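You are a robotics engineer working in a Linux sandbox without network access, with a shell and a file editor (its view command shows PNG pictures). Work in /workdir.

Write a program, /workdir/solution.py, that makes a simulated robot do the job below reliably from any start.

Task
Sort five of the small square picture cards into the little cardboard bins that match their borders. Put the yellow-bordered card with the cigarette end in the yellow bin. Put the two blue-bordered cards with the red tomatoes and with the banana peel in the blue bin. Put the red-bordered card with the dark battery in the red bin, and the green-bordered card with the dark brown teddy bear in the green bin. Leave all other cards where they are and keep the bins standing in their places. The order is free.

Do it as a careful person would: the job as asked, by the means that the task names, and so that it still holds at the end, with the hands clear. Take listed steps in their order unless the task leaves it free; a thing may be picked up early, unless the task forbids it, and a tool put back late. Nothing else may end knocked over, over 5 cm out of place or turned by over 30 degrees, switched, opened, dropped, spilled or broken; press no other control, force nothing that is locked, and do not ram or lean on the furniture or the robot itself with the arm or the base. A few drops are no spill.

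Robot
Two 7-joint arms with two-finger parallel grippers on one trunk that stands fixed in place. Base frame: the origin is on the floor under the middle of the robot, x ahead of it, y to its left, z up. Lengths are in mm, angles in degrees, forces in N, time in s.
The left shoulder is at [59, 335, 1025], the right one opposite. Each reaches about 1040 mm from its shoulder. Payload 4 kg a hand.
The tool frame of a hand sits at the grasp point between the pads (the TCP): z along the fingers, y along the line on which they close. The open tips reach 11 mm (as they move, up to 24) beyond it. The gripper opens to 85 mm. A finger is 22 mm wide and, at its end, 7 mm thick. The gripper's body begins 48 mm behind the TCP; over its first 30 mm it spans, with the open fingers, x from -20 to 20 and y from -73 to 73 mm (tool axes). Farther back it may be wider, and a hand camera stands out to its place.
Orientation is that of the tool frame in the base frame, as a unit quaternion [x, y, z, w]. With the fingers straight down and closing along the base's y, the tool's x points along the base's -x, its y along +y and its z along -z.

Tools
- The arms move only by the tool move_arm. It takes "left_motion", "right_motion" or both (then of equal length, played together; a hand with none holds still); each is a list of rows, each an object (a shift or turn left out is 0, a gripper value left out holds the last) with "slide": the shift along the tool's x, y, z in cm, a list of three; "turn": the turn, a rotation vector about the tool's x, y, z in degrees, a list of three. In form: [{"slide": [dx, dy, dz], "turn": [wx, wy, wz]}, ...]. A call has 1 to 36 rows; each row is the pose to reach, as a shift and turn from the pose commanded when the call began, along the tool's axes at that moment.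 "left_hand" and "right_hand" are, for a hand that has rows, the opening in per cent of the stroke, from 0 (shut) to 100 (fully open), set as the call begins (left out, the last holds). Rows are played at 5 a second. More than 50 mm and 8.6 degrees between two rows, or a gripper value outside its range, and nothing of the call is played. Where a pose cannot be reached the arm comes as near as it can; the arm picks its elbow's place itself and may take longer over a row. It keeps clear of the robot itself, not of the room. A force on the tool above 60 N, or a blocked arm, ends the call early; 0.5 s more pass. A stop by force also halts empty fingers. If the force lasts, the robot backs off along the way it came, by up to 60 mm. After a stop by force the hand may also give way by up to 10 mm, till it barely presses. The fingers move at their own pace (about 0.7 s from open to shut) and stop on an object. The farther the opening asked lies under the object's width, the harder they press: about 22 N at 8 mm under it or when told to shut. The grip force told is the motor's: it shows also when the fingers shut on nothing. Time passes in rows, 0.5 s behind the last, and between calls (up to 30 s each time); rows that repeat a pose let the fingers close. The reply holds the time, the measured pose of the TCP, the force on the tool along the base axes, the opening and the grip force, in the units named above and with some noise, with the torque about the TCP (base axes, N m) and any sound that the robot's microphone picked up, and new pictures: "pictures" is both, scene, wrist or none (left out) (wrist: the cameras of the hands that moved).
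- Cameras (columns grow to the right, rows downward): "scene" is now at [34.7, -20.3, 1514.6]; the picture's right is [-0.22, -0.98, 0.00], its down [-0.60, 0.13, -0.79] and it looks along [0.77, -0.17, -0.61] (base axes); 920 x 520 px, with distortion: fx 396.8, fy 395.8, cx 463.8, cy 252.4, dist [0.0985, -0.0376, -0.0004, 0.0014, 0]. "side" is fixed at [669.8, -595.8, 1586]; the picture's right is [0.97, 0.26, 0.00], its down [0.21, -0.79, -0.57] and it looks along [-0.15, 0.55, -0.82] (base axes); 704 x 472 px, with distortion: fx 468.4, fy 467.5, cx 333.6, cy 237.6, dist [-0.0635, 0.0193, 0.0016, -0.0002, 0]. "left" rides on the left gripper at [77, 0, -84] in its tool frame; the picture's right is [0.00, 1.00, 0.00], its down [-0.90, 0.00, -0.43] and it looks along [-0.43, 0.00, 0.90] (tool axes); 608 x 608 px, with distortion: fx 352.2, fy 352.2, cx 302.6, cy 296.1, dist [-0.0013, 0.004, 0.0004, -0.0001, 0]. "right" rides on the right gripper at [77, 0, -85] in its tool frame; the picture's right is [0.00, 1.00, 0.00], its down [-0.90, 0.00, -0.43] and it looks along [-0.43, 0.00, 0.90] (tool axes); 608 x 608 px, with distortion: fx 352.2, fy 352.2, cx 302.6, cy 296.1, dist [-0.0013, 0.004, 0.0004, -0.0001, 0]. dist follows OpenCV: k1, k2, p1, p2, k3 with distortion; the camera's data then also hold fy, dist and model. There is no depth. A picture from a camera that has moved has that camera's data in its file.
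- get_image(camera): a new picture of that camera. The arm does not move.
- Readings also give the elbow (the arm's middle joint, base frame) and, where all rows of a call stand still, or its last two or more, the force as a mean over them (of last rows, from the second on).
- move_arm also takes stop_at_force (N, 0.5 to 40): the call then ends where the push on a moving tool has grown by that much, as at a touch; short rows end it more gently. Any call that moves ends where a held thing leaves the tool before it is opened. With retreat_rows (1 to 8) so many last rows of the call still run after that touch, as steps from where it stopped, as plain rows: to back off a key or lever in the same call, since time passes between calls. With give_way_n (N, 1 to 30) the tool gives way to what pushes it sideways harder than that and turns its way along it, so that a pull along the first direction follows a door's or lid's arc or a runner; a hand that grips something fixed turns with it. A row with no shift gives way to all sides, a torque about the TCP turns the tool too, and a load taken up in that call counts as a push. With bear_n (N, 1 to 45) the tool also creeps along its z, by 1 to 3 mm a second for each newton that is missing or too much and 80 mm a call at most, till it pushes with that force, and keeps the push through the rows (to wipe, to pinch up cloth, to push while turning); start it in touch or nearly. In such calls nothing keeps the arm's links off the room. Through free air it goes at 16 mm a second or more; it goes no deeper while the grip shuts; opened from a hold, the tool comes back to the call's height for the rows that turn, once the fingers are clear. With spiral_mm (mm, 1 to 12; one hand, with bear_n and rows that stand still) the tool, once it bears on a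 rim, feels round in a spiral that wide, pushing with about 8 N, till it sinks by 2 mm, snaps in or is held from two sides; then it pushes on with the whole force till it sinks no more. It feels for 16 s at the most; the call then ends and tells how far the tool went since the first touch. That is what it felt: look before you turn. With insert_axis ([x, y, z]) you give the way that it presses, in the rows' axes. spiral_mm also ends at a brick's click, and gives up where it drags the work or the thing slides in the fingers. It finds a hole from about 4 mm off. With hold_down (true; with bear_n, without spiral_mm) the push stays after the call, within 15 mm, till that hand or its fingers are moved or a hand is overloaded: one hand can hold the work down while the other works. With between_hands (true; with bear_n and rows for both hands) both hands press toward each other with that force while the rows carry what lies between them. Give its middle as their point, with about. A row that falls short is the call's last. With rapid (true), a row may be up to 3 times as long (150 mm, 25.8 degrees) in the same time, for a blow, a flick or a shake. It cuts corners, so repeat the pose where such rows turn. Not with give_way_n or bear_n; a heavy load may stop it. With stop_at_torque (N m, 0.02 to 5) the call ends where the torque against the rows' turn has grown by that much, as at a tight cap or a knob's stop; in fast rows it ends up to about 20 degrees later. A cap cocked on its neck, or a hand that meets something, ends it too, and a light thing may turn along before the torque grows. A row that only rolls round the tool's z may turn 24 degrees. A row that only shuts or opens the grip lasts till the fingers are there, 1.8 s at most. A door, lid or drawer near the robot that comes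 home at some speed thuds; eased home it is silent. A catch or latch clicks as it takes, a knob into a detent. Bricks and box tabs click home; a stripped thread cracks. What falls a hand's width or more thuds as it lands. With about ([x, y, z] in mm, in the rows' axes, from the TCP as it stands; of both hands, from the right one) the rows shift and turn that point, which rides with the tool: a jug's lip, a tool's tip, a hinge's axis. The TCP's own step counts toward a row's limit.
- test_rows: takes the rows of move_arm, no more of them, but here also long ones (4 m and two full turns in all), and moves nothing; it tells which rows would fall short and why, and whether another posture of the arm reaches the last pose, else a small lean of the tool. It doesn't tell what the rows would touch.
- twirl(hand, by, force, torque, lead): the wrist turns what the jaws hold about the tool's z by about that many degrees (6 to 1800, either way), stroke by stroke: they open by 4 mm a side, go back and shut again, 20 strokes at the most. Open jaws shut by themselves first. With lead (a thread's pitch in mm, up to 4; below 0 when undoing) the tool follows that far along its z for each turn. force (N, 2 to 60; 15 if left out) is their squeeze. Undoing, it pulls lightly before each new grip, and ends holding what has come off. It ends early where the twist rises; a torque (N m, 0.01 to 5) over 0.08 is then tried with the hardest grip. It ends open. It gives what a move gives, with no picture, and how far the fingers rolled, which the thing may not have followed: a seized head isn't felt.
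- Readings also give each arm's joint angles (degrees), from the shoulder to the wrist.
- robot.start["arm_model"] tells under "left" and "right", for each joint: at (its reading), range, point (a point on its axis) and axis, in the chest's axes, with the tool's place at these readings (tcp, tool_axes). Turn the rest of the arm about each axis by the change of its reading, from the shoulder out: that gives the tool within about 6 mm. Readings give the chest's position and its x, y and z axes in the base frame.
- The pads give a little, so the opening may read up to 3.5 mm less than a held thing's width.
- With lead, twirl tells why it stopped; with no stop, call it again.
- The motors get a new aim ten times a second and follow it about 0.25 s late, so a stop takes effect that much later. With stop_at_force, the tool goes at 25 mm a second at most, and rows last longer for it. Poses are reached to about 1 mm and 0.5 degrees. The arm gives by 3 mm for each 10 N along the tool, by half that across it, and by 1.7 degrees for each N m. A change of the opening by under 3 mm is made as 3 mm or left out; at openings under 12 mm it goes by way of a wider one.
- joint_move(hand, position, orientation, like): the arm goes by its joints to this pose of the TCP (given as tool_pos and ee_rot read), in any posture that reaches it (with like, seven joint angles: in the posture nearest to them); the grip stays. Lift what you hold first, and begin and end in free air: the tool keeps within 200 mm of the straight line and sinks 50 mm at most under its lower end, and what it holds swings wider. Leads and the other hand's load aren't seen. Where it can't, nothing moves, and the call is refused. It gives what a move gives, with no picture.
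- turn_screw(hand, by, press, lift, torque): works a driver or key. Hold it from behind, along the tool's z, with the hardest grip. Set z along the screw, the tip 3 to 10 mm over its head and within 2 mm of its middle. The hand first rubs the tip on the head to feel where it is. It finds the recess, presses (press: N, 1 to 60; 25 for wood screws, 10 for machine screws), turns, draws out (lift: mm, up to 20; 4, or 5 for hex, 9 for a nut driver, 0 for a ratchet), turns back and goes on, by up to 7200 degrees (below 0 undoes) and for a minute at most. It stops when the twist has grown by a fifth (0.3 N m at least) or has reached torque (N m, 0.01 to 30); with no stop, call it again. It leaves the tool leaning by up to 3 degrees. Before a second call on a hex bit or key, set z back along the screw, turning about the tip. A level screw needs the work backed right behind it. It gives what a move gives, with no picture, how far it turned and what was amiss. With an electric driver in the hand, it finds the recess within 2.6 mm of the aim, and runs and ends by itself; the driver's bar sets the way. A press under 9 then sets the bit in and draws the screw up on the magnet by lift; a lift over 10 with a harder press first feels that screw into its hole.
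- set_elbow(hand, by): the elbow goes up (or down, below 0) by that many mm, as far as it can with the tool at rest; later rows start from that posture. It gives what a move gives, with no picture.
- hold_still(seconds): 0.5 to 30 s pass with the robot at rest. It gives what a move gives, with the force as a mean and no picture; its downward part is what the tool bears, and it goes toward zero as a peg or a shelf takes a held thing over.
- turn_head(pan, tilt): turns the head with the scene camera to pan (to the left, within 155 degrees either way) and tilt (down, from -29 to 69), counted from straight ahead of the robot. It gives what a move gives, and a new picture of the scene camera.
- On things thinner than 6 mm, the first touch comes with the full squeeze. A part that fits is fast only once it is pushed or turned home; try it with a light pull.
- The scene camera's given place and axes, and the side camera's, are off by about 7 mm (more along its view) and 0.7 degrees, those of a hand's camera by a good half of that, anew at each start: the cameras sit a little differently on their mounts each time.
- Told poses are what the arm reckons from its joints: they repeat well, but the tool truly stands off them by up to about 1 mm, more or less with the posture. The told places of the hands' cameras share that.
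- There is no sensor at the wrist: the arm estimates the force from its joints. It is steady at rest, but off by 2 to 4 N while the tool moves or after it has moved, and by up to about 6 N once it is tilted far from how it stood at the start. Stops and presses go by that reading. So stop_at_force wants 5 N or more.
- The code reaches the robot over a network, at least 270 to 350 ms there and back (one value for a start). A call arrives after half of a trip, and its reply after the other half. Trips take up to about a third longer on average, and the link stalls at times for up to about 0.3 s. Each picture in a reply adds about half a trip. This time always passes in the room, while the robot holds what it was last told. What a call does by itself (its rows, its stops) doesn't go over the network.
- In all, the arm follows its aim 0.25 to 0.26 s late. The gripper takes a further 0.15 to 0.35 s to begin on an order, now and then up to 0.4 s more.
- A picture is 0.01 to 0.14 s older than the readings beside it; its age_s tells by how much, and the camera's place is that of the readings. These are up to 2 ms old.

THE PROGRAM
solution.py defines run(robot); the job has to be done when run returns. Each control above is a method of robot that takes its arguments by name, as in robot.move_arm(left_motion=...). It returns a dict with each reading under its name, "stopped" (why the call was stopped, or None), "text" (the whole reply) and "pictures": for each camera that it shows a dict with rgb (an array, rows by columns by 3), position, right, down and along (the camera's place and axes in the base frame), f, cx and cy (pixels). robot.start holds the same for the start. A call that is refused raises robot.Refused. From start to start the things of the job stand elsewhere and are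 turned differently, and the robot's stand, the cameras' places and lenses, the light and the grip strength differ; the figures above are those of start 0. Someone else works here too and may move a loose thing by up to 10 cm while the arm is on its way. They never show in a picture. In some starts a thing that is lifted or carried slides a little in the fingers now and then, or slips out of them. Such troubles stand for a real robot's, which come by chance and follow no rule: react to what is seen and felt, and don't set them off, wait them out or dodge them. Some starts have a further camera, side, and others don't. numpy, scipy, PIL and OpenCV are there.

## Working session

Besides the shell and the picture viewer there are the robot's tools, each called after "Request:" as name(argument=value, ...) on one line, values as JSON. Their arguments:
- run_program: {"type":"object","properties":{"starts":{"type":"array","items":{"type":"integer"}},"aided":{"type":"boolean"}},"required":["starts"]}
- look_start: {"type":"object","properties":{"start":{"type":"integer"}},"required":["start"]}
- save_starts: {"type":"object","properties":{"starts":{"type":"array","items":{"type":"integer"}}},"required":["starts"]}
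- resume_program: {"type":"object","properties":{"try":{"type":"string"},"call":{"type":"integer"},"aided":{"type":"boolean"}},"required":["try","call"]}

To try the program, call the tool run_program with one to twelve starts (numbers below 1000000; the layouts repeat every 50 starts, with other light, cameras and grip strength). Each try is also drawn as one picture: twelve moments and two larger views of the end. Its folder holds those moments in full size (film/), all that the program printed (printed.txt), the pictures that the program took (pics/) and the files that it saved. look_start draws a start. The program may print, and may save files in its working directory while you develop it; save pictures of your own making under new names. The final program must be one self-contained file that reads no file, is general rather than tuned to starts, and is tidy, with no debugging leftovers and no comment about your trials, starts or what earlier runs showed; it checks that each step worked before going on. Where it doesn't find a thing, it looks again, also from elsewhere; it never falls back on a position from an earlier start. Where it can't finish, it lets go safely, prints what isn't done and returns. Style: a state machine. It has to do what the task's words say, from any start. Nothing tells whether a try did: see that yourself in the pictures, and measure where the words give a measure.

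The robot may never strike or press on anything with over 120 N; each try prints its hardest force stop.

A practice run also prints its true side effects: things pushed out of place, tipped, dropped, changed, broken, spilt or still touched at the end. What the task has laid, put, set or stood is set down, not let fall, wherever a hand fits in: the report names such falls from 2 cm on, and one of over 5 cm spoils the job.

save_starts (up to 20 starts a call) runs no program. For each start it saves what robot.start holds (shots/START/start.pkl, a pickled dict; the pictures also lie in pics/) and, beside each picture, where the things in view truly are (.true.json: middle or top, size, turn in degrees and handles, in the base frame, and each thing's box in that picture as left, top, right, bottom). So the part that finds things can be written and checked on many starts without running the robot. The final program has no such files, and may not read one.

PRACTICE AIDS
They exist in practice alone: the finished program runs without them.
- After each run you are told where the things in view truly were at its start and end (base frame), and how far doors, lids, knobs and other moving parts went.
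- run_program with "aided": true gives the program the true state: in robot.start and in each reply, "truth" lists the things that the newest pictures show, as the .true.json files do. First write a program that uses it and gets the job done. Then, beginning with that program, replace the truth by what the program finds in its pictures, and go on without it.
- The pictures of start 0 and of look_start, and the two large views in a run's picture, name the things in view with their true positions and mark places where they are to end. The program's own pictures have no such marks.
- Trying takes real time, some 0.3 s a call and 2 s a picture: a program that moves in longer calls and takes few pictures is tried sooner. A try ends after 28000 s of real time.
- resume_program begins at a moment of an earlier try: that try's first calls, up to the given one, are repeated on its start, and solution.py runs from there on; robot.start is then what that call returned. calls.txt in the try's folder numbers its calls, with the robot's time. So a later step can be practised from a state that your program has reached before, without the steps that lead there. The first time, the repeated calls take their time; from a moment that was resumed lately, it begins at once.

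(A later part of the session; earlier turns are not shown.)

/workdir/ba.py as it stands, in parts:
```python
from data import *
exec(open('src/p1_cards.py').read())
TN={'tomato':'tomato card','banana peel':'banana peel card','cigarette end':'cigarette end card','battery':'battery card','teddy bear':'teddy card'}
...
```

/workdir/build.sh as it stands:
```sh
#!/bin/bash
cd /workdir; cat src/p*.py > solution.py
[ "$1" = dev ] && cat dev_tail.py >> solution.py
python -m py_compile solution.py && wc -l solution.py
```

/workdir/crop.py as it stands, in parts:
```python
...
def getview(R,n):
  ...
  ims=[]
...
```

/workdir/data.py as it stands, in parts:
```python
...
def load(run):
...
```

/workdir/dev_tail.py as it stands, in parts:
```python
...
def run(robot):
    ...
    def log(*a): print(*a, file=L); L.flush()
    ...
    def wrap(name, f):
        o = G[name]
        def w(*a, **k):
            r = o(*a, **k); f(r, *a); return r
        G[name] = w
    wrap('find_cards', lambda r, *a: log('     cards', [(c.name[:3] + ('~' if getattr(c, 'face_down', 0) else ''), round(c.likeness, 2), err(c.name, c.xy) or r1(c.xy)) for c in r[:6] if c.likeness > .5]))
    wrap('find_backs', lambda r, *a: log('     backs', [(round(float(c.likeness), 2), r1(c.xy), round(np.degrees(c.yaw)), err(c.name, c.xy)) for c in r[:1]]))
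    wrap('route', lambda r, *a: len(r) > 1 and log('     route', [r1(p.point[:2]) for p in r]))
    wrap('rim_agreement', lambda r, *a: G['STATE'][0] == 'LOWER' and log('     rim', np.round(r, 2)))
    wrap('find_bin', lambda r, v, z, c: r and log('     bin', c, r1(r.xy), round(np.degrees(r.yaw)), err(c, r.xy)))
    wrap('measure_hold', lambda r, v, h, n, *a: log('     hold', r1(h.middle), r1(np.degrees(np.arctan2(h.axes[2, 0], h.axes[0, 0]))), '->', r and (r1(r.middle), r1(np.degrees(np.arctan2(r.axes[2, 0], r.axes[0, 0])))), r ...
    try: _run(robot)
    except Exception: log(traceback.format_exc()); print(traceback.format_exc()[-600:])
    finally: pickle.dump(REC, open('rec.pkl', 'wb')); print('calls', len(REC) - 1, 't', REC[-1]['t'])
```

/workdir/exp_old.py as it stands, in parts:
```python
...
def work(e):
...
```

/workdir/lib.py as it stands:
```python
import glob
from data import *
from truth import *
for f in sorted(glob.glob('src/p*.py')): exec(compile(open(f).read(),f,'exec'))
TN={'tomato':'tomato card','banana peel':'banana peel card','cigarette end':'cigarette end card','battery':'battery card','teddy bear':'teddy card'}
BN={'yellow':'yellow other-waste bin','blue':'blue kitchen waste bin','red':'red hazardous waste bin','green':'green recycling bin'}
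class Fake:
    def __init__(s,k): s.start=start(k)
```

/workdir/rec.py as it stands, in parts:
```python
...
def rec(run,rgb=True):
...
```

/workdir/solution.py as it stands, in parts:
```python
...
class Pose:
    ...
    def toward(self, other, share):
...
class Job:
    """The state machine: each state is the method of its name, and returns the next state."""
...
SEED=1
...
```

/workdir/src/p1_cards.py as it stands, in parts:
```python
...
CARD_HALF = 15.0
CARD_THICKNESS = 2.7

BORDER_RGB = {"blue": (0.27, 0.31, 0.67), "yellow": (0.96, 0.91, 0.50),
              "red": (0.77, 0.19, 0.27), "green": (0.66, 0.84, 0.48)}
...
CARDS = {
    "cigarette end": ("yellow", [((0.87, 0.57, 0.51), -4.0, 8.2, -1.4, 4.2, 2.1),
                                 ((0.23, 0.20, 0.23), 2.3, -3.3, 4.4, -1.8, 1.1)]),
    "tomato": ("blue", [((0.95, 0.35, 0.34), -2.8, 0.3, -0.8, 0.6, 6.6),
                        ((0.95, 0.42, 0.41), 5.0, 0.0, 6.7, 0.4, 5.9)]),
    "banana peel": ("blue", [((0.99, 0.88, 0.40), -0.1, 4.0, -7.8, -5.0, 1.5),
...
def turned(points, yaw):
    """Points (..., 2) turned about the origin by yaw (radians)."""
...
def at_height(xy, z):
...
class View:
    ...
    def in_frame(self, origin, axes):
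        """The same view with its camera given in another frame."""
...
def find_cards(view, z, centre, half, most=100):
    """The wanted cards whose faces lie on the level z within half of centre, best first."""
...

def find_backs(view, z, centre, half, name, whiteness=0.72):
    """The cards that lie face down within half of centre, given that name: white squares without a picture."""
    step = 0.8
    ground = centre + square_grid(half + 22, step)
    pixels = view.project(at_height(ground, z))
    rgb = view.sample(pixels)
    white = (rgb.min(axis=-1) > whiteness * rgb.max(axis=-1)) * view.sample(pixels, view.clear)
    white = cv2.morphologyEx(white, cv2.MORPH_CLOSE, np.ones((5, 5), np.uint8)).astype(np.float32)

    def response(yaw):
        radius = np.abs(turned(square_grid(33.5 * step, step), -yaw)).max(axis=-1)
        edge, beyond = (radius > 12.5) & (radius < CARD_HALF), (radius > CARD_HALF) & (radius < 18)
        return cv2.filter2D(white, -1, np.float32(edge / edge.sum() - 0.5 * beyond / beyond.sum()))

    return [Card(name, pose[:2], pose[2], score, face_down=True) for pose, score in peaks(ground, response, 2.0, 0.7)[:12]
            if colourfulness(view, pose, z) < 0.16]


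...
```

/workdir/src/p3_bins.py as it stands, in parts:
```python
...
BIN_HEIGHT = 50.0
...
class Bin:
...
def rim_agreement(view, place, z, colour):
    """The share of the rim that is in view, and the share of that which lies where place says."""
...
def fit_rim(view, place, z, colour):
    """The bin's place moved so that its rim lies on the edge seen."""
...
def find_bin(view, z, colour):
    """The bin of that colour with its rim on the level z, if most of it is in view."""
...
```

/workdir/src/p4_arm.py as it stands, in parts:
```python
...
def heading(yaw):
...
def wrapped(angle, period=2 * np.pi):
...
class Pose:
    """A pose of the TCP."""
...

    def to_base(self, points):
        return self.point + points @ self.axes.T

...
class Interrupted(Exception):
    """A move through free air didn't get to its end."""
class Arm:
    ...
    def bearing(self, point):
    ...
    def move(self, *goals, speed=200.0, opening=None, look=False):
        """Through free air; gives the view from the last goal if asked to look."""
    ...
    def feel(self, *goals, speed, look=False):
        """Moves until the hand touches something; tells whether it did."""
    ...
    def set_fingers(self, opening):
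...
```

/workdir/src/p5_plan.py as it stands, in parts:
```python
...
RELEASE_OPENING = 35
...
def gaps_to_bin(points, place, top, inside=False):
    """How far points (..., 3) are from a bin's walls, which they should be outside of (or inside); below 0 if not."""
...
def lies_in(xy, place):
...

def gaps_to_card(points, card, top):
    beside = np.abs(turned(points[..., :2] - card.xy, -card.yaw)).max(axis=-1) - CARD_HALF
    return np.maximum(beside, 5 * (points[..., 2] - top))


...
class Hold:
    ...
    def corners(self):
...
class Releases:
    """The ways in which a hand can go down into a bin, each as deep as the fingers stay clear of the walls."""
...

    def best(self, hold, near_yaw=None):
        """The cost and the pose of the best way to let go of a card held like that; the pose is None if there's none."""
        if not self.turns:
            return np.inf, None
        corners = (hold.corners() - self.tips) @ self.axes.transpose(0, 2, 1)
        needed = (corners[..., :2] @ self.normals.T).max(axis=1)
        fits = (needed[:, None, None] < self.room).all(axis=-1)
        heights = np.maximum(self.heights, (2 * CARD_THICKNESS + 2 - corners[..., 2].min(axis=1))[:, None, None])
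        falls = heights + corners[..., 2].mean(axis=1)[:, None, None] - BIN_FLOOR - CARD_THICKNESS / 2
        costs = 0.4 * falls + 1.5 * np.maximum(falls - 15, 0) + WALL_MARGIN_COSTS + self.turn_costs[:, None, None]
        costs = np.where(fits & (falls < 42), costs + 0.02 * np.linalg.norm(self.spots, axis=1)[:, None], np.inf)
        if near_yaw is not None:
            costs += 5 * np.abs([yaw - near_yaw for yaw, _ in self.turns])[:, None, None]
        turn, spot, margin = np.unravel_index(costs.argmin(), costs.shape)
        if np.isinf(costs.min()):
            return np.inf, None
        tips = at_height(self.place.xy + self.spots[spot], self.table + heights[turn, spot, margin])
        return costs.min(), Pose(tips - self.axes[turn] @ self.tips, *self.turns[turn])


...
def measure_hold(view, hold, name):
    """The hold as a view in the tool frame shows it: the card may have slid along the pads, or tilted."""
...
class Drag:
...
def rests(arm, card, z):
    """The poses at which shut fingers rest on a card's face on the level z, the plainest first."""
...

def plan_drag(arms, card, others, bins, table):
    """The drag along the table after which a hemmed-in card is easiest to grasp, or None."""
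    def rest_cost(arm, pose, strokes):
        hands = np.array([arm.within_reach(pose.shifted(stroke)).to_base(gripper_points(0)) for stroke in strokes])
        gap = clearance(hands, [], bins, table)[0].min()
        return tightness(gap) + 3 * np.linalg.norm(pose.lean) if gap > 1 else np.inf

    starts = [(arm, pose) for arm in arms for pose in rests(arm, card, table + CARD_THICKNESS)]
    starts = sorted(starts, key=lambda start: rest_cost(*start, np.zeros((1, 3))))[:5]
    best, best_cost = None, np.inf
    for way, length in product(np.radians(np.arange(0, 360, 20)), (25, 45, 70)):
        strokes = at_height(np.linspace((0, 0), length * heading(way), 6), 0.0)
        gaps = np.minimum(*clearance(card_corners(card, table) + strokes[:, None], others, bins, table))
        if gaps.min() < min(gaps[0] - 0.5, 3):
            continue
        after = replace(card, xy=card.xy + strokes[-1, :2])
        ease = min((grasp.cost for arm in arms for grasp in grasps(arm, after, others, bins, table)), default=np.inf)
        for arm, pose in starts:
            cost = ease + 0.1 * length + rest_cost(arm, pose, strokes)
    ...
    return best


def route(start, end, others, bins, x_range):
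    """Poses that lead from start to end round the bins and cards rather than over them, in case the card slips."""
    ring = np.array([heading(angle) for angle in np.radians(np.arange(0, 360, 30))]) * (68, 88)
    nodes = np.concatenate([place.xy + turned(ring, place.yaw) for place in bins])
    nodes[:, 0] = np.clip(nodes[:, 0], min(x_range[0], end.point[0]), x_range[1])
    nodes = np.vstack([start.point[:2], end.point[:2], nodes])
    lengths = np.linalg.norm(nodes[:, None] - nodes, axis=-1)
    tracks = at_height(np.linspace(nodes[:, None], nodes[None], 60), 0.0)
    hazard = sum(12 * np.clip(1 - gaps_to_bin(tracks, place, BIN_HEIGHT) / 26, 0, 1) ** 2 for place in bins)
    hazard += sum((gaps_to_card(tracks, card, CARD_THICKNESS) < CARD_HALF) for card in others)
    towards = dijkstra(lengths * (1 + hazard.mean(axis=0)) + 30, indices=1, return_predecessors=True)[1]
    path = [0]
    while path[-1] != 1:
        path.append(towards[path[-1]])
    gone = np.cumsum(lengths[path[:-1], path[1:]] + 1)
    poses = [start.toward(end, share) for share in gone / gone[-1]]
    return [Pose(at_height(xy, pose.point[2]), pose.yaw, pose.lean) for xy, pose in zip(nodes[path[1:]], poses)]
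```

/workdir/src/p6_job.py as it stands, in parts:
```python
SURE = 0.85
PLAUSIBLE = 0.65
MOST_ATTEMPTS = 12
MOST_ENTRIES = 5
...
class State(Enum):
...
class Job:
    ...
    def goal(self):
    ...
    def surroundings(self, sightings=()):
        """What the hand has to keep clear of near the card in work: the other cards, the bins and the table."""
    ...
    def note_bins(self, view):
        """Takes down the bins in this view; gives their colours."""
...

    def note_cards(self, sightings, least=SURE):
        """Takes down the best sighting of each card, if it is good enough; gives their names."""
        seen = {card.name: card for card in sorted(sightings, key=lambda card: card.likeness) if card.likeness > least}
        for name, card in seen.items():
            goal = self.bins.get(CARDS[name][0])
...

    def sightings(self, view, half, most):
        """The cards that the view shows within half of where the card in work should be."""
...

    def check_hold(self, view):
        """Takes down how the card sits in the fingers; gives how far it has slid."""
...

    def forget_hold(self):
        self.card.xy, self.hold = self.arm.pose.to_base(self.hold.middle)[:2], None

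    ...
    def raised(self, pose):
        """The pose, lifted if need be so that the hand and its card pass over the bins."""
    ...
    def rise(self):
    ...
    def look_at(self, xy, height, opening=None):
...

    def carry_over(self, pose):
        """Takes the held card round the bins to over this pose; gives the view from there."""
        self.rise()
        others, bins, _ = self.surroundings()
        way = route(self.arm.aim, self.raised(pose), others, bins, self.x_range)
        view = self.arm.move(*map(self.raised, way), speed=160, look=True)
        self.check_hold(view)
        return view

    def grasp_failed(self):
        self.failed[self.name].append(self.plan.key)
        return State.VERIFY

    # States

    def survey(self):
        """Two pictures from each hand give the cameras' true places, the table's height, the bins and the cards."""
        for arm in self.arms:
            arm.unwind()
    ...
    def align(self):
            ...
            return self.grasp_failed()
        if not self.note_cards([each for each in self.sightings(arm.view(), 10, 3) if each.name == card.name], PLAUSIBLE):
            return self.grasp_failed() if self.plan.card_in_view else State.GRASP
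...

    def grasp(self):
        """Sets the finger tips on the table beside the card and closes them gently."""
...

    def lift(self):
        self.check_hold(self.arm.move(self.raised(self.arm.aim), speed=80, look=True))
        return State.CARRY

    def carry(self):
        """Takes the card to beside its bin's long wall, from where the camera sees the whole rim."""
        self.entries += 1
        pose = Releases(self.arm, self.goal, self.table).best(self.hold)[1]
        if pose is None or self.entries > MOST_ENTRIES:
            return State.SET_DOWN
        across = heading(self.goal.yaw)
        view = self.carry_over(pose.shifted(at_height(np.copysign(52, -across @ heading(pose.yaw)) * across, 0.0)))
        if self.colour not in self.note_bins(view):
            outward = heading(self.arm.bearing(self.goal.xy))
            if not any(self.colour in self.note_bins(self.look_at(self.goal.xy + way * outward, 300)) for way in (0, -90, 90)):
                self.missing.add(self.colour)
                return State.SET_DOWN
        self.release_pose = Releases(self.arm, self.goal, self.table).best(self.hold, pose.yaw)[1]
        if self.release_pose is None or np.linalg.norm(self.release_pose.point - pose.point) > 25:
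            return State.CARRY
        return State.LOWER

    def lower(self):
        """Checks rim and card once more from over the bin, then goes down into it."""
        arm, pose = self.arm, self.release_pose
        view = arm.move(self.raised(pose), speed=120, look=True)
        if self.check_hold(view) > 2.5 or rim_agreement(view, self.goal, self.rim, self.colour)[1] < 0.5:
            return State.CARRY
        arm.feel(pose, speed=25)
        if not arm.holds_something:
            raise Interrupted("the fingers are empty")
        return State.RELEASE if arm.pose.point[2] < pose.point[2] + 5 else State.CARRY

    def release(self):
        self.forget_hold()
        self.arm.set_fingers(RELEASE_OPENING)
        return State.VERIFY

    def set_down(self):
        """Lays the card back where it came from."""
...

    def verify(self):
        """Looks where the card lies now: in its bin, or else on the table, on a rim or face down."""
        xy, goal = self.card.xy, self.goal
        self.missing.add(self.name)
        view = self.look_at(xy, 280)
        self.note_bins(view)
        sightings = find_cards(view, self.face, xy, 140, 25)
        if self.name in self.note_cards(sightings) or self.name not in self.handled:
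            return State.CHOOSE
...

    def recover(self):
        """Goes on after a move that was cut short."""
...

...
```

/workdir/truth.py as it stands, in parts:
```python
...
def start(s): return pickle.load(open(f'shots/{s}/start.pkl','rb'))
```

View /workdir/v/a.png

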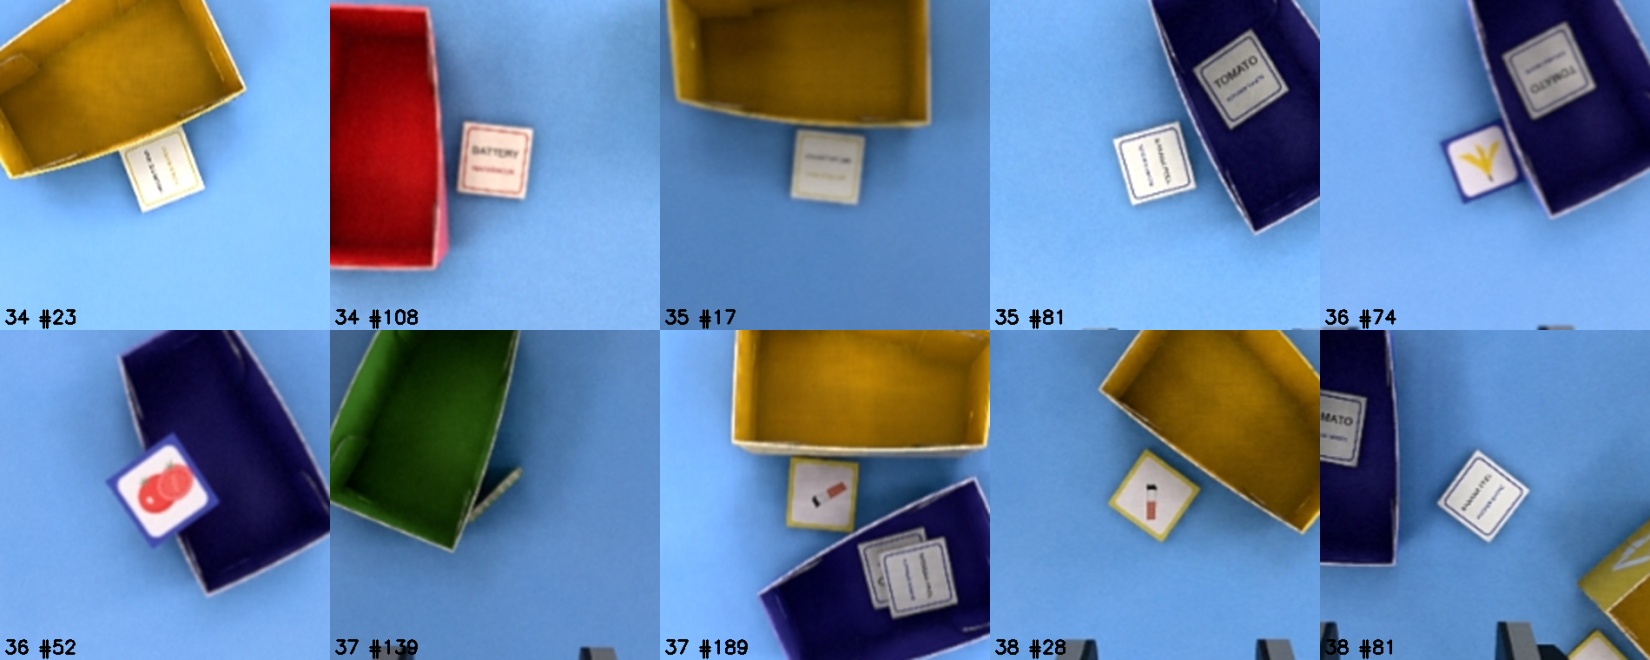

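```bash
cd /workdir && cat > t13.py <<'E'
from crop import *
rng=np.random.default_rng(0); A=[];B=[];S=[]
for d in sorted(glob.glob('runs/01[123]_*')):
    R=rec(d[5:],False)
    for q in R[1:]:
        if q['pictures'] and q['state'][0] in('LOWER','CARRY'):
            v,_=getview(R,q['n']); c=CARDS[q['state'][1]][0]; u=q['TR'][BN[c]]; b=Bin(np.array(u['centre'][:2],float),np.radians(u['yaw']))
            if q['state'][0]=='CARRY':
                f=find_bin(v,810.,c)
                if f: A.append(np.append(turned(f.xy-b.xy,-b.yaw),np.degrees(wrapped(f.yaw-b.yaw))))
            else:
                f=fit_rim(v,Bin(b.xy+rng.uniform(-3,3,2),b.yaw+rng.uniform(-.03,.03)),810.,c)
                B.append(np.append(turned(f.xy-b.xy,-b.yaw),np.degrees(wrapped(f.yaw-b.yaw)))); S.append(rim_agreement(v,f,810.,c)+(find_bin(v,810.,c) is not None,))
for n,X in(('station',A),('over',B)):
    X=np.array(X); print(n,len(X),'sd',X.std(0).round(2),'p95',np.percentile(abs(X),95,axis=0).round(2),'max',abs(X).max(0).round(2))
S=np.array(S,float); print(np.percentile(S,[0,2,10,50],axis=0).round(2),S[:,2].mean())
E
python t13.py
python - <<'E'
import re,glob,ast,collections
T=collections.defaultdict(list);Fp=collections.defaultdict(list)
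for f in glob.glob('runs/01[0-4]_*/log.txt')+glob.glob('runs/009*/log.txt'):
    st=None
    for l in open(f):
        if l[0].isupper(): st=l.split()[0]
        if l.startswith('     cards'):
            for n,s,e in ast.literal_eval(l[10:].strip()):
                (T if abs(e[0])+abs(e[1])<25 else Fp)[n].append((s,st,f[5:-8],e))
for n in T: print(n,'false top',sorted(Fp[n],reverse=True)[:6],'| n>.72',sum(s[0]>.72 for s in Fp[n]))
E
```

```text
station 134 sd [0.98 0.77 0.41] p95 [2.22 1.4  0.81] max [3.83 2.53 1.03]
over 130 sd [0.95 0.67 0.43] p95 [2.14 1.25 0.81] max [2.85 1.81 0.98]
[[0.42 0.68 0.  ]
 [0.6  0.71 0.  ]
 [0.67 0.74 0.  ]
 [0.73 0.83 0.  ]] 0.2692307692307692
tom false top [(0.79, 'VERIFY', '011_start12', [301.3, -594.9]), (0.77, 'SURVEY', '014_start35', [286.0, -502.4]), (0.77, 'SURVEY', '010_start9', [218.3, -737.5]), (0.76, 'SURVEY', '012_start24', [131.5, -700.9]), (0.76, 'SURVEY', '012_start18', [259.4, -548.5]), (0.75, 'SURVEY', '014_start35', [286.2, -502.2])] | n>.72 40
ban false top [(0.77, 'SURVEY', '013_start33', [205.9, -212.1]), (0.77, 'SURVEY', '012_start25', [196.3, -228.8]), (0.77, 'SURVEY', '012_start25', [195.4, -229.2]), (0.77, 'SURVEY', '012_start18', [82.0, -486.5]), (0.76, 'SURVEY', '014_start35', [191.9, -162.0]), (0.76, 'SURVEY', '014_start34', [95.7, -217.3])] | n>.72 89
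ted false top [(0.67, 'SEARCH', '010_start9', [-55.3, -19.5]), (0.65, 'SEARCH', '014_start35', [-288.0, 616.2]), (0.64, 'SEARCH', '014_start36', [5.7, -179.2]), (0.64, 'SEARCH', '010_start9', [-22.4, 163.9]), (0.63, 'SEARCH', '014_start35', [-383.0, 126.7]), (0.63, 'SEARCH', '010_start9', [-55.5, -19.6])] | n>.72 0
cig false top [(0.63, 'SEARCH', '011_start15', [153.7, -578.7]), (0.62, 'SEARCH', '010_start0', [319.1, -554.7]), (0.6, 'SEARCH', '014_start36', [550.6, -645.9]), (0.6, 'SEARCH', '014_start34', [269.0, -639.6]), (0.6, 'SEARCH', '014_start34', [269.0, -640.9]), (0.6, 'SEARCH', '011_start15', [284.1, -445.2])] | n>.72 0
bat false top [(0.76, 'SURVEY', '013_start33', [281.1, -87.5]), (0.76, 'SURVEY', '012_start18', [244.0, -276.0]), (0.75, 'SURVEY', '011_start13', [307.9, -45.9]), (0.74, 'SURVEY', '011_start13', [317.7, -183.5]), (0.74, 'SEARCH', '014_start35', [349.5, -86.0]), (0.74, 'SEARCH', '010_start9', [451.4, -655.0])] | n>.72 22
```

```bash
cd /workdir && tail -32 runs/014_start38/log.txt | cut -c1-150 | grep -v "bin "; python - <<'E'
import glob,ast,numpy as np
S=[]
for f in glob.glob('runs/01[0-4]_*/log.txt'):
    st=None
    for l in open(f):
        if l[0].isupper(): st=l.split()[0]; nm=l.split("'")[1][:3] if "'" in l else ''
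        if l.startswith('     cards') and st=='ALIGN':
            S+=[(s,max(map(abs,e))) for n,s,e in ast.literal_eval(l[10:].strip())[:1] if n==nm]
print(len(S),sorted(S)[:8])
E
cat > t14.py <<'E'
from crop import *
rng=np.random.default_rng(0); S=[]
for d in sorted(glob.glob('runs/01[123]_*')):
    R=rec(d[5:],False)
    for q in R[1:]:
        if q['pictures'] and q['state'][0] in('LOWER',):
            v,_=getview(R,q['n']); c=CARDS[q['state'][1]][0]; u=q['TR'][BN[c]]; b=Bin(np.array(u['centre'][:2],float),np.radians(u['yaw']))
            for k in range(30):
                off=rng.uniform(5,60)*heading(rng.uniform(0,7))
                f=fit_rim(v,Bin(b.xy+off,b.yaw+rng.uniform(-.1,.1)),810.,c)
                if np.linalg.norm(f.xy-b.xy)>4.5: S.append(rim_agreement(v,f,810.,c)+(np.linalg.norm(f.xy-b.xy),))
S=np.array(S); print(len(S),S[np.argsort(-S[:,1])[:8]].round(2).tolist(),(S[:,1]>.65).sum())
E
python t14.py
```

```text
CHOOSE ['battery']
   #177 t610.5 r n15 [479.9, -500.2, 1074.9] yaw 0 lean [0.0, 0.0] err [-1.1, -0.6, -1.6] 0.3 op 35.2 0.1 F 1.2  
   plan ('left', -1, 20, -4) 2.8 True
APPROACH ['cigarette end']
   #178 t613.1 l n8 [633.2, 318.4, 930.5] yaw -1 lean [14.0, -0.4] err [-0.3, -0.9, -0.1] 0.3 op 39.2 0.1 F 1.9 PIC 
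     cards [('cig', 0.83, [-0.8, 0.8])]
VERIFY ['cigarette end']
   #179 t615.0 l n2 [633.2, 318.4, 930.5] yaw -1 lean [14.0, -0.4] err [0.6, -0.5, 0.2] 0.3 op 39.2 0.1 F 2.1 PIC 
     cards [('cig', 0.81, [-1.2, 1.0])]
     cards []
     backs [(0.72, [758.6, 234.1], 42, [71.6, -78.9])]
     backs [(0.93, [764.4, 375.7], 58, [77.4, 62.7])]
CHOOSE ['cigarette end']
   plan ('left', 2, 16, -4) 2.8 True
APPROACH ['cigarette end']
   #180 t618.7 l n4 [711.5, 375.2, 930.5] yaw 4 lean [14.0, 0.9] err [1.0, 0.2, -0.7] 0.6 op 39.2 0.1 F 2.5 PIC 
     backs [(0.94, [789.2, 447.7], 86, [102.2, 134.7])]
     cards []
CHOOSE ['cigarette end']
APPROACH ['cigarette end']
   #181 t621.7 l n3 [736.5, 442.9, 930.5] yaw 9 lean [13.8, 2.2] err [0.4, 0.6, -0.5] 0.4 op 39.2 0.0 F 2.0 PIC 
     backs [(0.96, [764.4, 375.7], 58, [77.4, 62.7])]
     cards [('cig', 0.83, [-1.1, 0.1])]
CHOOSE ['cigarette end']
FINISH []
   #182 t625.9 l n9 [480.1, 499.8, 1074.9] yaw 0 lean [0.0, 0.0] err [-1.1, -0.1, -0.3] 0.2 op 39.2 0.1 F 2.3  
182 [(0.81, 1.3), (0.83, 1.2), (0.84, 1.3), (0.85, 0.1), (0.85, 0.5), (0.85, 0.7), (0.85, 1.0), (0.85, 2.3)]
3679 [[0.12, 1.0, 37.13], [0.15, 0.86, 45.68], [0.12, 0.83, 51.21], [0.56, 0.81, 5.35], [0.56, 0.74, 5.42], [0.79, 0.74, 8.86], [0.77, 0.73, 11.66], [0.58, 0.71, 8.35]] 38
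```

```bash
cd /workdir && cp -r src src_v1 && python - <<'E'
def edit(p,*pairs):
    s=open(p).read()
    for a,b in pairs:
        if isinstance(a,tuple):
            i=s.index(a[0]); j=s.index(a[1],i+1) if a[1] else len(s); s=s[:i]+b+s[j:]
        else:
            assert s.count(a)==1,a; s=s.replace(a,b)
    open(p,'w').write(s)
open('ed.py','w').write('''def edit(p,*pairs):
    s=open(p).read()
    for a,b in pairs:
        if isinstance(a,tuple):
            i=s.index(a[0]); j=s.index(a[1],i+1) if a[1] else len(s); s=s[:i]+b+s[j:]
        else:
            assert s.count(a)==1,a; s=s.replace(a,b)
    open(p,'w').write(s)
''')
edit('src/p4_arm.py',("    def to_base(self, points):",'''    def following(self, before, after):
        """The pose shifted and turned along with a thing whose place has changed from before to after."""
        turn = wrapped(after.yaw - before.yaw, np.pi / 2)
        point = at_height(after.xy + turned(self.point[:2] - before.xy, turn), self.point[2])
        return Pose(point, self.yaw + turn, turned(self.lean, turn))

    def to_base(self, points):'''))
edit('src/p5_plan.py',
("def gaps_to_card(",'''def near(before, after, symmetry):
    """Whether two places of a thing differ so little that a plan for the one can be bent to the other."""
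    return np.linalg.norm(after.xy - before.xy) < 7 and abs(wrapped(after.yaw - before.yaw, symmetry)) < np.radians(7)


def gaps_to_card('''),
("def plan_drag(",'''def plan_tip(arms, card, place, rim):
    """The touch that tips a card from a bin's rim into it, or None."""
    spine = turned((0, 1), place.yaw)
    inward = place.xy + np.clip((card.xy - place.xy) @ spine, -22, 22) * spine - card.xy
    overhang = replace(card, xy=card.xy + inward * 18 / max(np.linalg.norm(inward), 18))
    return next((Drag(arm, pose, np.zeros(3)) for arm in arms for pose in rests(arm, overhang, rim)), None)


def plan_drag('''),
(("def route(","    towards = "),'''def route(start, end, others, bins, x_range):
    """Poses that lead from start to end round the rims and cards rather than over them, in case the card slips.

    A rim near the table's front is the worst, since a card can bounce off it to the floor."""
    ring = np.array([heading(angle) for angle in np.radians(np.arange(0, 360, 30))]) * (68, 88)
    nodes = np.concatenate([place.xy + turned(ring, place.yaw) for place in bins])
    nodes[:, 0] = np.clip(nodes[:, 0], *x_range)
    nodes = np.vstack([start.point[:2], end.point[:2], nodes])
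    lengths = np.linalg.norm(nodes[:, None] - nodes, axis=-1)
    tracks = at_height(np.linspace(nodes[:, None], nodes[None], 60), 0.0)
    hazard = np.zeros(tracks.shape[:-1])
    for place in bins:
        gaps = gaps_to_bin(tracks, place, BIN_HEIGHT)
        hazard += 12 * np.clip(1 - (np.abs(gaps) if lies_in(end.point[:2], place) else gaps) / 26, 0, 1) ** 2
    hazard *= 1 + 4 * np.clip(1 - (tracks[..., 0] - x_range[0]) / 50, 0, 1)
    hazard += sum((gaps_to_card(tracks, card, CARD_THICKNESS) < CARD_HALF) for card in others)
'''))
edit('src/p6_job.py',
("PLAUSIBLE = 0.65","PLAUSIBLE = 0.7"),
(("    def note_cards(","        for name, card in seen"),'''    def credible(self, card):
        """Whether to trust a sighting. Bins shade, tint and hide cards, so less will do for one expected at a bin."""
        expected = card.name in self.cards and np.linalg.norm(card.xy - self.cards[card.name].xy) < 110
        gap = min(gaps_to_bin(at_height(card.xy, 0.0), place, BIN_HEIGHT) for place in self.bins.values())
        return card.likeness > (PLAUSIBLE if expected and gap < 32 else SURE)

    def note_cards(self, sightings):
        """Takes down the best credible sighting of each card; gives their names."""
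        seen = {card.name: card for card in sorted(filter(self.credible, sightings), key=lambda card: card.likeness)}
'''),
(("    def sightings(","    def check_hold"),'''    def backs(self, view, centre, half, whiteness):
        """The face-down cards in this view that may be the one in work."""
        known = [card for name, card in self.cards.items() if name != self.name and card.face_down]
        return [back for back in find_backs(view, self.face, centre, half, self.name, whiteness)
                if all(np.linalg.norm(back.xy - card.xy) > 6 for card in known)]

    def sightings(self, view, half, most):
        """The cards that the view shows within half of where the card in work should be."""
        backs = self.backs(view, self.card.xy, 10, WHITE_ON_TABLE) if self.card.face_down else []
        return find_cards(view, self.face, self.card.xy, half, most) + backs

'''),
(("    def check_hold(","    def forget_hold"),'''    def check_grip(self):
        if not self.arm.holds_something:
            raise Interrupted("the fingers are empty")

    def check_hold(self, view):
        """Takes down how the card sits in the fingers; tells whether it has kept its seat."""
        self.check_grip()
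        before, pose = self.hold, self.arm.pose
        self.hold = measure_hold(view.in_frame(pose.point, pose.axes), before, self.name)
        return np.linalg.norm(self.hold.corners() - before.corners(), axis=1).max() < 2.5

'''),
(("    def carry_over(","    def grasp_failed"),'''    def carry_over(self, pose):
        """Takes the held card round the bins to over this pose; gives the view from there."""
        self.rise()
        others, bins, _ = self.surroundings()
        way = route(self.arm.aim, self.raised(pose), others, bins, self.x_range)
        return self.arm.move(*map(self.raised, way), speed=160, look=True)

    def locate_goal(self, view):
        """Takes down the goal bin's place from this close view, or else from a look around; tells if it was found."""
        place = fit_rim(view, self.goal, self.rim, self.colour)
        visible, agreeing = rim_agreement(view, place, self.rim, self.colour)
        if visible > 0.35 and agreeing > 0.65:
            self.bins[self.colour] = place
            return True
        outward = heading(self.arm.bearing(place.xy))
        return any(self.colour in self.note_bins(self.look_at(place.xy + way * outward, 300)) for way in (0, -90, 90))

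'''),
(("        if not self.note_cards([each for each in self.sightings","    def grasp(self)"),'''        seen = [each for each in self.sightings(arm.view(), 10, 3) if each.name == card.name and each.likeness > PLAUSIBLE]
        if not seen:
            return self.grasp_failed() if self.plan.card_in_view else State.GRASP
        self.cards[self.name] = seen[0]
        if not near(card, self.card, np.pi / 2):
            return self.grasp_failed()
        self.plan.pose = pose.following(card, self.card)
        return State.GRASP

'''),
(("    def lift(self)","    def set_down"),'''    def lift(self):
        """Raises the card over the rims and sees how it sits."""
        self.check_hold(self.arm.move(self.raised(self.arm.aim), speed=80, look=True))
        return State.CARRY

    def carry(self):
        """Takes the card to over its bin, and corrects the way in by a close picture."""
        self.entries += 1
        place = self.goal
        pose = Releases(self.arm, place, self.table).best(self.hold)[1]
        if pose is None or self.entries > MOST_ENTRIES:
            return State.SET_DOWN
        view = self.carry_over(pose)
        seated = self.check_hold(view)
        if not self.locate_goal(view):
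            self.missing.add(self.colour)
            return State.SET_DOWN
        self.release_pose = pose.following(place, self.goal)
        return State.LOWER if seated and near(place, self.goal, 2 * np.pi) else State.CARRY

    def lower(self):
        """Goes down into the bin as far as the hand fits."""
        arm, pose, above = self.arm, self.release_pose, self.raised(self.release_pose)
        if np.linalg.norm(above.point - arm.aim.point) > 10:
            arm.move(above)
        arm.feel(above, pose, speed=25)
        self.check_grip()
        return State.RELEASE if arm.pose.point[2] < pose.point[2] + 5 else State.CARRY

    def release(self):
        """Opens the fingers no wider than there is room for in a bin."""
        self.forget_hold()
        self.arm.set_fingers(RELEASE_OPENING)
        return State.VERIFY

'''),
(("        sightings = find_cards(view, self.face, xy, 140, 25)\n        if self.name in self.note_cards(sightings) or","    def recover"),'''        if self.name in self.note_cards(find_cards(view, self.face, xy, 140, 25)) or self.name not in self.handled:
            return State.CHOOSE
        for card in find_cards(view, self.rim + CARD_THICKNESS, self.goal.xy, 45, 4):
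            if card.name == self.name and card.likeness > SURE:
                self.cards[self.name] = card
                self.plan = plan_tip([self.arm, *self.arms], card, self.goal, self.rim)
                return State.DRAG if self.plan else State.CHOOSE
        outside = [back for back in self.backs(view, xy, 100, WHITE_ON_TABLE)
                   if not any(lies_in(back.xy, place) for place in self.bins.values())]
        if not self.note_cards(outside):
            self.note_cards([back for back in self.backs(view, self.goal.xy, 20, WHITE_IN_BIN) if lies_in(back.xy, self.goal)])
        return State.CHOOSE

'''),
("        xy, goal = self.card.xy, self.goal\n","        xy = self.card.xy\n"))
edit('src/p5_plan.py',("    def best(self, hold, near_yaw=None):","    def best(self, hold):"),
("""        if near_yaw is not None:
            costs += 5 * np.abs([yaw - near_yaw for yaw, _ in self.turns])[:, None, None]
""",""))
edit('src/p1_cards.py',("name, whiteness=0.72):","name, whiteness):"),
("CARD_THICKNESS = 2.7\n","CARD_THICKNESS = 2.7\nWHITE_ON_TABLE, WHITE_IN_BIN = 0.72, 0.45  # the least ratio of the weakest to the strongest channel on a card's back\n"),
("        return cv2.filter2D(white, -1, np.float32(edge / edge.sum() - 0.5 * beyond / beyond.sum()))\n",
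 "        return cv2.filter2D(white, -1, np.float32(edge / edge.sum() - beyond / beyond.sum())) / 0.88\n"))
E
cat > t12.py <<'E'
from crop import *
import collections
D=collections.defaultdict(list)
for pat in sys.argv[1:]:
 for d in sorted(glob.glob('runs/'+pat)):
  run=d[5:]; R=rec(run,False)
  for q in R[1:]:
    if q['state'][0] in('VERIFY','APPROACH','ALIGN') and q['pictures']:
        v,_=getview(R,q['n']); n=q['state'][1]; t=q['TR'][TN[n]]; xy=np.array(t['centre'][:2]); inbin=761.5<t['centre'][2]<770
        if t['centre'][2]<700: continue
        bs=find_backs(v,762.7,xy,10 if q['state'][0]=='ALIGN' or inbin else 100,n,.45 if inbin else .72)
        if t['tilt']>150 and not any(np.linalg.norm(b.xy-xy)<4 for b in bs): D['missed'].append((0,run[:3]+run[9:],q['n'],q['state'][0][:2],inbin))
        seen=set()
        for b in bs:
            nr=[(k,u) for k,u in q['TR'].items() if 'card' in k and np.linalg.norm(b.xy-u['centre'][:2])<8]; nr.sort(key=lambda k:-k[1]['centre'][2])
            kind='other' if not nr else 'face' if nr[0][1].get('tilt',0)<150 else 'x' if nr[0][0]!=TN[n] else 'BACK'+('bin' if inbin else '')
            if kind not in seen: D[kind].append((round(float(b.likeness),2),run[:3]+run[9:],q['n'])); seen.add(kind)
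for k,v in D.items(): print(k,len(v),sorted(v,reverse='BACK' not in k)[:12])
E
python t12.py '010_*' '014_*'
```

```text
BACK 77 [(0.78, '0109', 22), (0.78, '01435', 17), (0.79, '01434', 78), (0.83, '01434', 108), (0.85, '01434', 23), (0.86, '0100', 152), (0.89, '0109', 24), (0.89, '0109', 118), (0.89, '0109', 119), (0.89, '01438', 132), (0.9, '0109', 121), (0.92, '0109', 20)]
BACKbin 17 [(0.7, '01436', 64), (0.77, '0109', 105), (0.79, '0100', 80), (0.81, '01434', 141), (0.82, '01435', 61), (0.83, '01437', 57), (0.86, '0100', 166), (0.87, '0109', 81), (0.9, '0109', 130), (0.91, '01438', 66), (0.93, '0109', 179), (0.97, '0109', 36)]
x 16 [(1.05, '01438', 180), (1.05, '01438', 179), (1.04, '01438', 181), (1.03, '01437', 42), (1.01, '01438', 178), (1.01, '01438', 81), (1.0, '01437', 67), (1.0, '01437', 51), (0.99, '01437', 68), (0.97, '01435', 71), (0.96, '01435', 81), (0.88, '01436', 74)]
other 1 [(0.72, '01436', 85)]
missed 1 [(0, '01437', 77, 'VE', True)]
```

```bash
cd /workdir && python - <<'E'
from ed import edit
edit('src/p1_cards.py',("beyond.sum())) / 0.88","beyond.sum())) / 0.8"),("response, 2.0, 0.7)","response, 2.0, 0.78)"))
edit('dev_tail.py',("G['STATE'][0] == 'LOWER' and","G['STATE'][0] == 'CARRY' and"))
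E
cat > exp_drop.py <<'E'

import collections
DR=collections.Counter(); _carry=Job.carry; RNG=np.random.default_rng(SEED)
def carry(self):
    if DR[self.name]>=2: return _carry(self)
    DR[self.name]+=1; arm=self.arm
    pose = Releases(arm, self.goal, self.table).best(self.hold)[1]
    others, bins, _ = self.surroundings()
    way = [arm.aim]+[self.raised(p) for p in route(arm.aim, self.raised(pose), others, bins, self.x_range)]
    g=RNG.uniform(-5,10); P=[way[-2].toward(way[-1],s) for s in np.linspace(0,1,200)]
    way[-1]=min(P,key=lambda p:abs(gaps_to_bin(p.to_base(self.hold.middle)*(1,1,0),self.goal,50)-g))
    arm.move(*way[1:],speed=160)
    return State.RELEASE
Job.carry=carry
E
./build.sh && echo "SEED=2" >> solution.py && cat exp_drop.py dev_tail.py >> solution.py
```

```text
1319 solution.py
```

Request:
run_program(starts=[84,85,86,87,88], aided=true)

```text
start 84: the program ran to its end; ended at 551 s after 159 calls; force stops 0; side effects: none; picture: runs/015_start84/film.png
truly, at the start (base frame, mm): cigarette end card middle [654.0, -89.0, 761.0], turned 147.0 degrees; yellow other-waste bin middle [796.0, 128.0, 785.0], turned 9.0 degrees; tomato card middle [859.0, 286.0, 761.0], turned 94.0 degrees; blue kitchen waste bin middle [802.0, 436.0, 785.0], turned 141.0 degrees; battery card middle [675.0, -7.0, 761.0], turned 19.0 degrees; red hazardous waste bin middle [793.0, -244.0, 785.0], turned -91.0 degrees; teddy card middle [625.0, -424.0, 761.0], turned 175.0 degrees; green recycling bin middle [834.0, -419.0, 785.0], turned 175.0 degrees; banana peel card middle [847.0, 7.0, 761.0], turned 34.0 degrees
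truly, at the end (base frame, mm): cigarette end card middle [806.0, 113.0, 763.0], turned -169.0 degrees; yellow other-waste bin middle [796.0, 128.0, 785.0], turned 9.0 degrees; tomato card middle [800.0, 442.0, 763.0], turned 51.0 degrees; blue kitchen waste bin middle [802.0, 436.0, 785.0], turned 141.0 degrees; battery card middle [782.0, -247.0, 763.0], turned 89.0 degrees; red hazardous waste bin middle [791.0, -244.0, 785.0], turned -91.0 degrees; teddy card middle [835.0, -421.0, 763.0], turned -10.0 degrees; green recycling bin middle [834.0, -419.0, 785.0], turned 175.0 degrees; banana peel card middle [795.0, 438.0, 766.0], turned 59.0 degrees
Not done: the banana peel card was not seen in the blue bin.
calls 157 t 551.3

start 85: the program ran to its end; ended at 597 s after 170 calls; force stops 0; side effects: none; picture: runs/015_start85/film.png
truly, at the start (base frame, mm): cigarette end card middle [687.0, -51.0, 761.0], turned -80.0 degrees; yellow other-waste bin middle [761.0, 30.0, 785.0], turned 27.0 degrees; tomato card middle [663.0, 100.0, 761.0], turned 119.0 degrees; blue kitchen waste bin middle [761.0, 225.0, 785.0], turned -66.0 degrees; battery card middle [635.0, -250.0, 761.0], turned -56.0 degrees; red hazardous waste bin middle [606.0, -112.0, 785.0], turned -175.0 degrees; teddy card middle [804.0, -366.0, 761.0], turned 93.0 degrees; green recycling bin middle [822.0, -285.0, 785.0], turned -75.0 degrees; banana peel card middle [748.0, -105.0, 761.0], turned -146.0 degrees
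truly, at the end (base frame, mm): cigarette end card middle [762.0, 20.0, 763.0], turned -63.0 degrees; yellow other-waste bin middle [761.0, 30.0, 785.0], turned 27.0 degrees; tomato card middle [753.0, 217.0, 763.0], turned 139.0 degrees; blue kitchen waste bin middle [761.0, 225.0, 785.0], turned -66.0 degrees; battery card middle [604.0, -120.0, 763.0], turned -80.0 degrees; red hazardous waste bin middle [606.0, -112.0, 785.0], turned -175.0 degrees; teddy card middle [793.0, -290.0, 763.0], turned 15.0 degrees; green recycling bin middle [822.0, -285.0, 785.0], turned -75.0 degrees; banana peel card middle [759.0, 225.0, 766.0], turned -147.0 degrees
CARRY was cut short: stopped in row 4 (right hand): the held thing left the tool; the commanded pose is now the measured one
The cigarette end card slipped out of the fingers.
Not done: the teddy bear card was not seen in the green bin.
calls 168 t 596.4

start 86: the program ran to its end; ended at 572 s after 176 calls; force stops 0; side effects: none; picture: runs/015_start86/film.png
truly, at the start (base frame, mm): cigarette end card middle [664.0, -9.0, 761.0], turned 143.0 degrees; yellow other-waste bin middle [604.0, 110.0, 785.0], turned -178.0 degrees; tomato card middle [627.0, 246.0, 761.0], turned 81.0 degrees; blue kitchen waste bin middle [750.0, 270.0, 785.0], turned -67.0 degrees; battery card middle [858.0, -246.0, 761.0], turned -21.0 degrees; red hazardous waste bin middle [747.0, -283.0, 785.0], turned -49.0 degrees; teddy card middle [637.0, -144.0, 761.0], turned -30.0 degrees; green recycling bin middle [622.0, -263.0, 785.0], turned 143.0 degrees; banana peel card middle [637.0, 198.0, 761.0], turned 91.0 degrees
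truly, at the end (base frame, mm): cigarette end card middle [621.0, 117.0, 777.0], turned 1.0 degrees; yellow other-waste bin middle [604.0, 110.0, 785.0], turned -178.0 degrees; tomato card middle [714.0, 256.0, 777.0], turned 28.0 degrees; blue kitchen waste bin middle [750.0, 270.0, 785.0], turned -67.0 degrees; battery card middle [745.0, -281.0, 763.0], turned -131.0 degrees; red hazardous waste bin middle [747.0, -283.0, 785.0], turned -49.0 degrees; teddy card middle [638.0, -253.0, 763.0], turned 45.0 degrees; green recycling bin middle [622.0, -263.0, 785.0], turned 143.0 degrees; banana peel card middle [744.0, 261.0, 763.0], turned 119.0 degrees
Not done: the cigarette end card was not seen in the yellow bin.
Not done: the tomato card was not seen in the blue bin.
calls 174 t 571.7

start 87: the program ran to its end; ended at 701 s after 202 calls; force stops 0; side effects: none; picture: runs/015_start87/film.png
truly, at the start (base frame, mm): cigarette end card middle [800.0, 225.0, 761.0], turned 160.0 degrees; yellow other-waste bin middle [812.0, 358.0, 785.0], turned 176.0 degrees; tomato card middle [680.0, 479.0, 761.0], turned 89.0 degrees; blue kitchen waste bin middle [716.0, 333.0, 785.0], turned 26.0 degrees; battery card middle [591.0, -123.0, 761.0], turned 96.0 degrees; red hazardous waste bin middle [679.0, 24.0, 785.0], turned -105.0 degrees; teddy card middle [611.0, -404.0, 761.0], turned -150.0 degrees; green recycling bin middle [711.0, -116.0, 785.0], turned -98.0 degrees; banana peel card middle [678.0, 108.0, 761.0], turned 36.0 degrees
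truly, at the end (base frame, mm): cigarette end card middle [814.0, 341.0, 763.0], turned 176.0 degrees; yellow other-waste bin middle [812.0, 358.0, 785.0], turned 176.0 degrees; tomato card middle [690.0, 488.0, 775.0], turned -65.0 degrees; blue kitchen waste bin middle [716.0, 333.0, 785.0], turned 26.0 degrees; battery card middle [674.0, 9.0, 777.0], turned 168.0 degrees; red hazardous waste bin middle [679.0, 24.0, 785.0], turned -105.0 degrees; teddy card middle [710.0, -122.0, 763.0], turned -93.0 degrees; green recycling bin middle [711.0, -116.0, 785.0], turned -98.0 degrees; banana peel card middle [715.0, 329.0, 763.0], turned -64.0 degrees
LIFT was cut short: stopped in row 6 (left hand): the held thing left the tool; the commanded pose is now the measured one
The tomato card slipped out of the fingers.
LIFT was cut short: stopped in row 6 (left hand): the held thing left the tool; the commanded pose is now the measured one
The banana peel card slipped out of the fingers.
Not done: the tomato card was not seen in the blue bin.
Not done: the battery card was not seen in the red bin.
calls 200 t 700.3

start 88: the program ran to its end; ended at 515 s after 152 calls; force stops 0; side effects: none; picture: runs/015_start88/film.png
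truly, at the start (base frame, mm): cigarette end card middle [617.0, -106.0, 761.0], turned 52.0 degrees; yellow other-waste bin middle [718.0, 275.0, 785.0], turned 136.0 degrees; tomato card middle [579.0, 89.0, 761.0], turned 147.0 degrees; blue kitchen waste bin middle [784.0, 440.0, 785.0], turned -89.0 degrees; battery card middle [626.0, -205.0, 761.0], turned -55.0 degrees; red hazardous waste bin middle [765.0, 4.0, 785.0], turned -101.0 degrees; teddy card middle [765.0, -297.0, 761.0], turned 110.0 degrees; green recycling bin middle [718.0, -169.0, 785.0], turned 29.0 degrees; banana peel card middle [578.0, 311.0, 761.0], turned -107.0 degrees
truly, at the end (base frame, mm): cigarette end card middle [702.0, 261.0, 763.0], turned -130.0 degrees; yellow other-waste bin middle [718.0, 275.0, 785.0], turned 136.0 degrees; tomato card middle [778.0, 439.0, 763.0], turned -7.0 degrees; blue kitchen waste bin middle [783.0, 440.0, 785.0], turned -89.0 degrees; battery card middle [768.0, 7.0, 763.0], turned -1.0 degrees; red hazardous waste bin middle [765.0, 4.0, 785.0], turned -101.0 degrees; teddy card middle [724.0, -186.0, 763.0], turned -57.0 degrees; green recycling bin middle [718.0, -169.0, 785.0], turned 29.0 degrees; banana peel card middle [777.0, 438.0, 766.0], turned 173.0 degrees
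Not done: the cigarette end card was not seen in the yellow bin.
calls 150 t 514.9
```

```bash
cd /workdir && python drops.py '015_*'; python summ.py '015_*' | sed 's/APPROACH/AP/g; s/VERIFY/V/g; s/SEARCH/S/g; s/pick CARRY RELEASE V/drop/g'; python - <<'E' > v/args
import glob,pickle
for d in sorted(glob.glob('runs/015_*')):
    R=pickle.load(open(d+'/rec.pkl','rb')); n=[i for i in range(1,len(R)-1) if R[i]['state'][0]=='VERIFY' and R[i+1]['state'][0]=='SEARCH' and R[i]['state'][1]==R[i+1]['state'][1]]
    if n: print(d[5:]+':'+','.join(map(str,n)))
E
cat v/args; python crop.py 5 330 $(cat v/args)
```

```text
015_start84 cig#17:z3,t180,d25 tom#26:z1,t180,d35 tom#35:z1,t0,d14 ban#62:z6,t180,d33 bat#88:z1,t180,d8 bat#104:z1,t0,d8 ted#120:z3,t180,d28
015_start85 cig#16:z1,t180,d0 cig#25:z1,t0,d25 tom#45:z1,t180,d23 tom#54:z3,t0,d31 ban#63:z1,t180,d17 ban#79:z1,t0,d12 bat#96:z3,t180,d30 ted#105:z3,t180,d30
015_start86 cig#17:z51,t0,d0 tom#53:z51,t0,d1 ban#85:z1,t180,d13 ban#94:z3,t0,d34 bat#104:z1,t180,d31 bat#113:z1,t0,d33 ted#133:z3,t180,d27
015_start87 cig#17:z3,t180,d28 tom#26:z15,t90,d0 ban#53:z1,t0,d0 ban#62:z1,t180,d33 ban#71:z1,t0,d23 bat#86:z51,t0,d1 ted#124:z1,t180,d10 ted#133:z1,t0,d21
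015_start88 cig#17:z51,t0,d1 tom#49:z1,t180,d33 tom#58:z1,t0,d28 ban#83:z1,t180,d47 ban#92:z1,t0,d25 bat#113:z1,t180,d14 bat#122:z3,t0,d27 ted#131:z3,t180,d23
015_start84 |cig: drop |tom: drop drop AP DRAG V ok |ban: drop S |bat: drop AP DRAG V drop AP DRAG V |ted: drop |bat: AP DRAG V ok |ban: S |: FINISH
015_start85 |cig: pick CARRY RECOVER RELEASE V drop AP ALIGN V AP ALIGN V |tom: drop drop |ban: drop AP DRAG V drop AP DRAG V |bat: drop |ted: drop S |ban: ok |cig: AP ALIGN V ok |ted: S |: FINISH
015_start86 |cig: drop DRAG V S |tom: drop DRAG V S |ban: drop drop |bat: drop drop ok |ted: drop |tom: S |cig: S |: FINISH
015_start87 |cig: drop |tom: pick RECOVER RELEASE V S |ban: pick RECOVER RELEASE V drop drop AP ALIGN V |bat: drop DRAG V S |ted: drop drop ok |ban: ok |bat: S |tom: S |: FINISH
015_start88 |cig: drop DRAG V S |tom: drop drop AP ALIGN V ok |ban: drop drop ok |bat: drop drop |ted: drop |cig: S |: FINISH
015_start84:62
015_start85:105
015_start86:22,58
015_start87:26,91
015_start88:22
```

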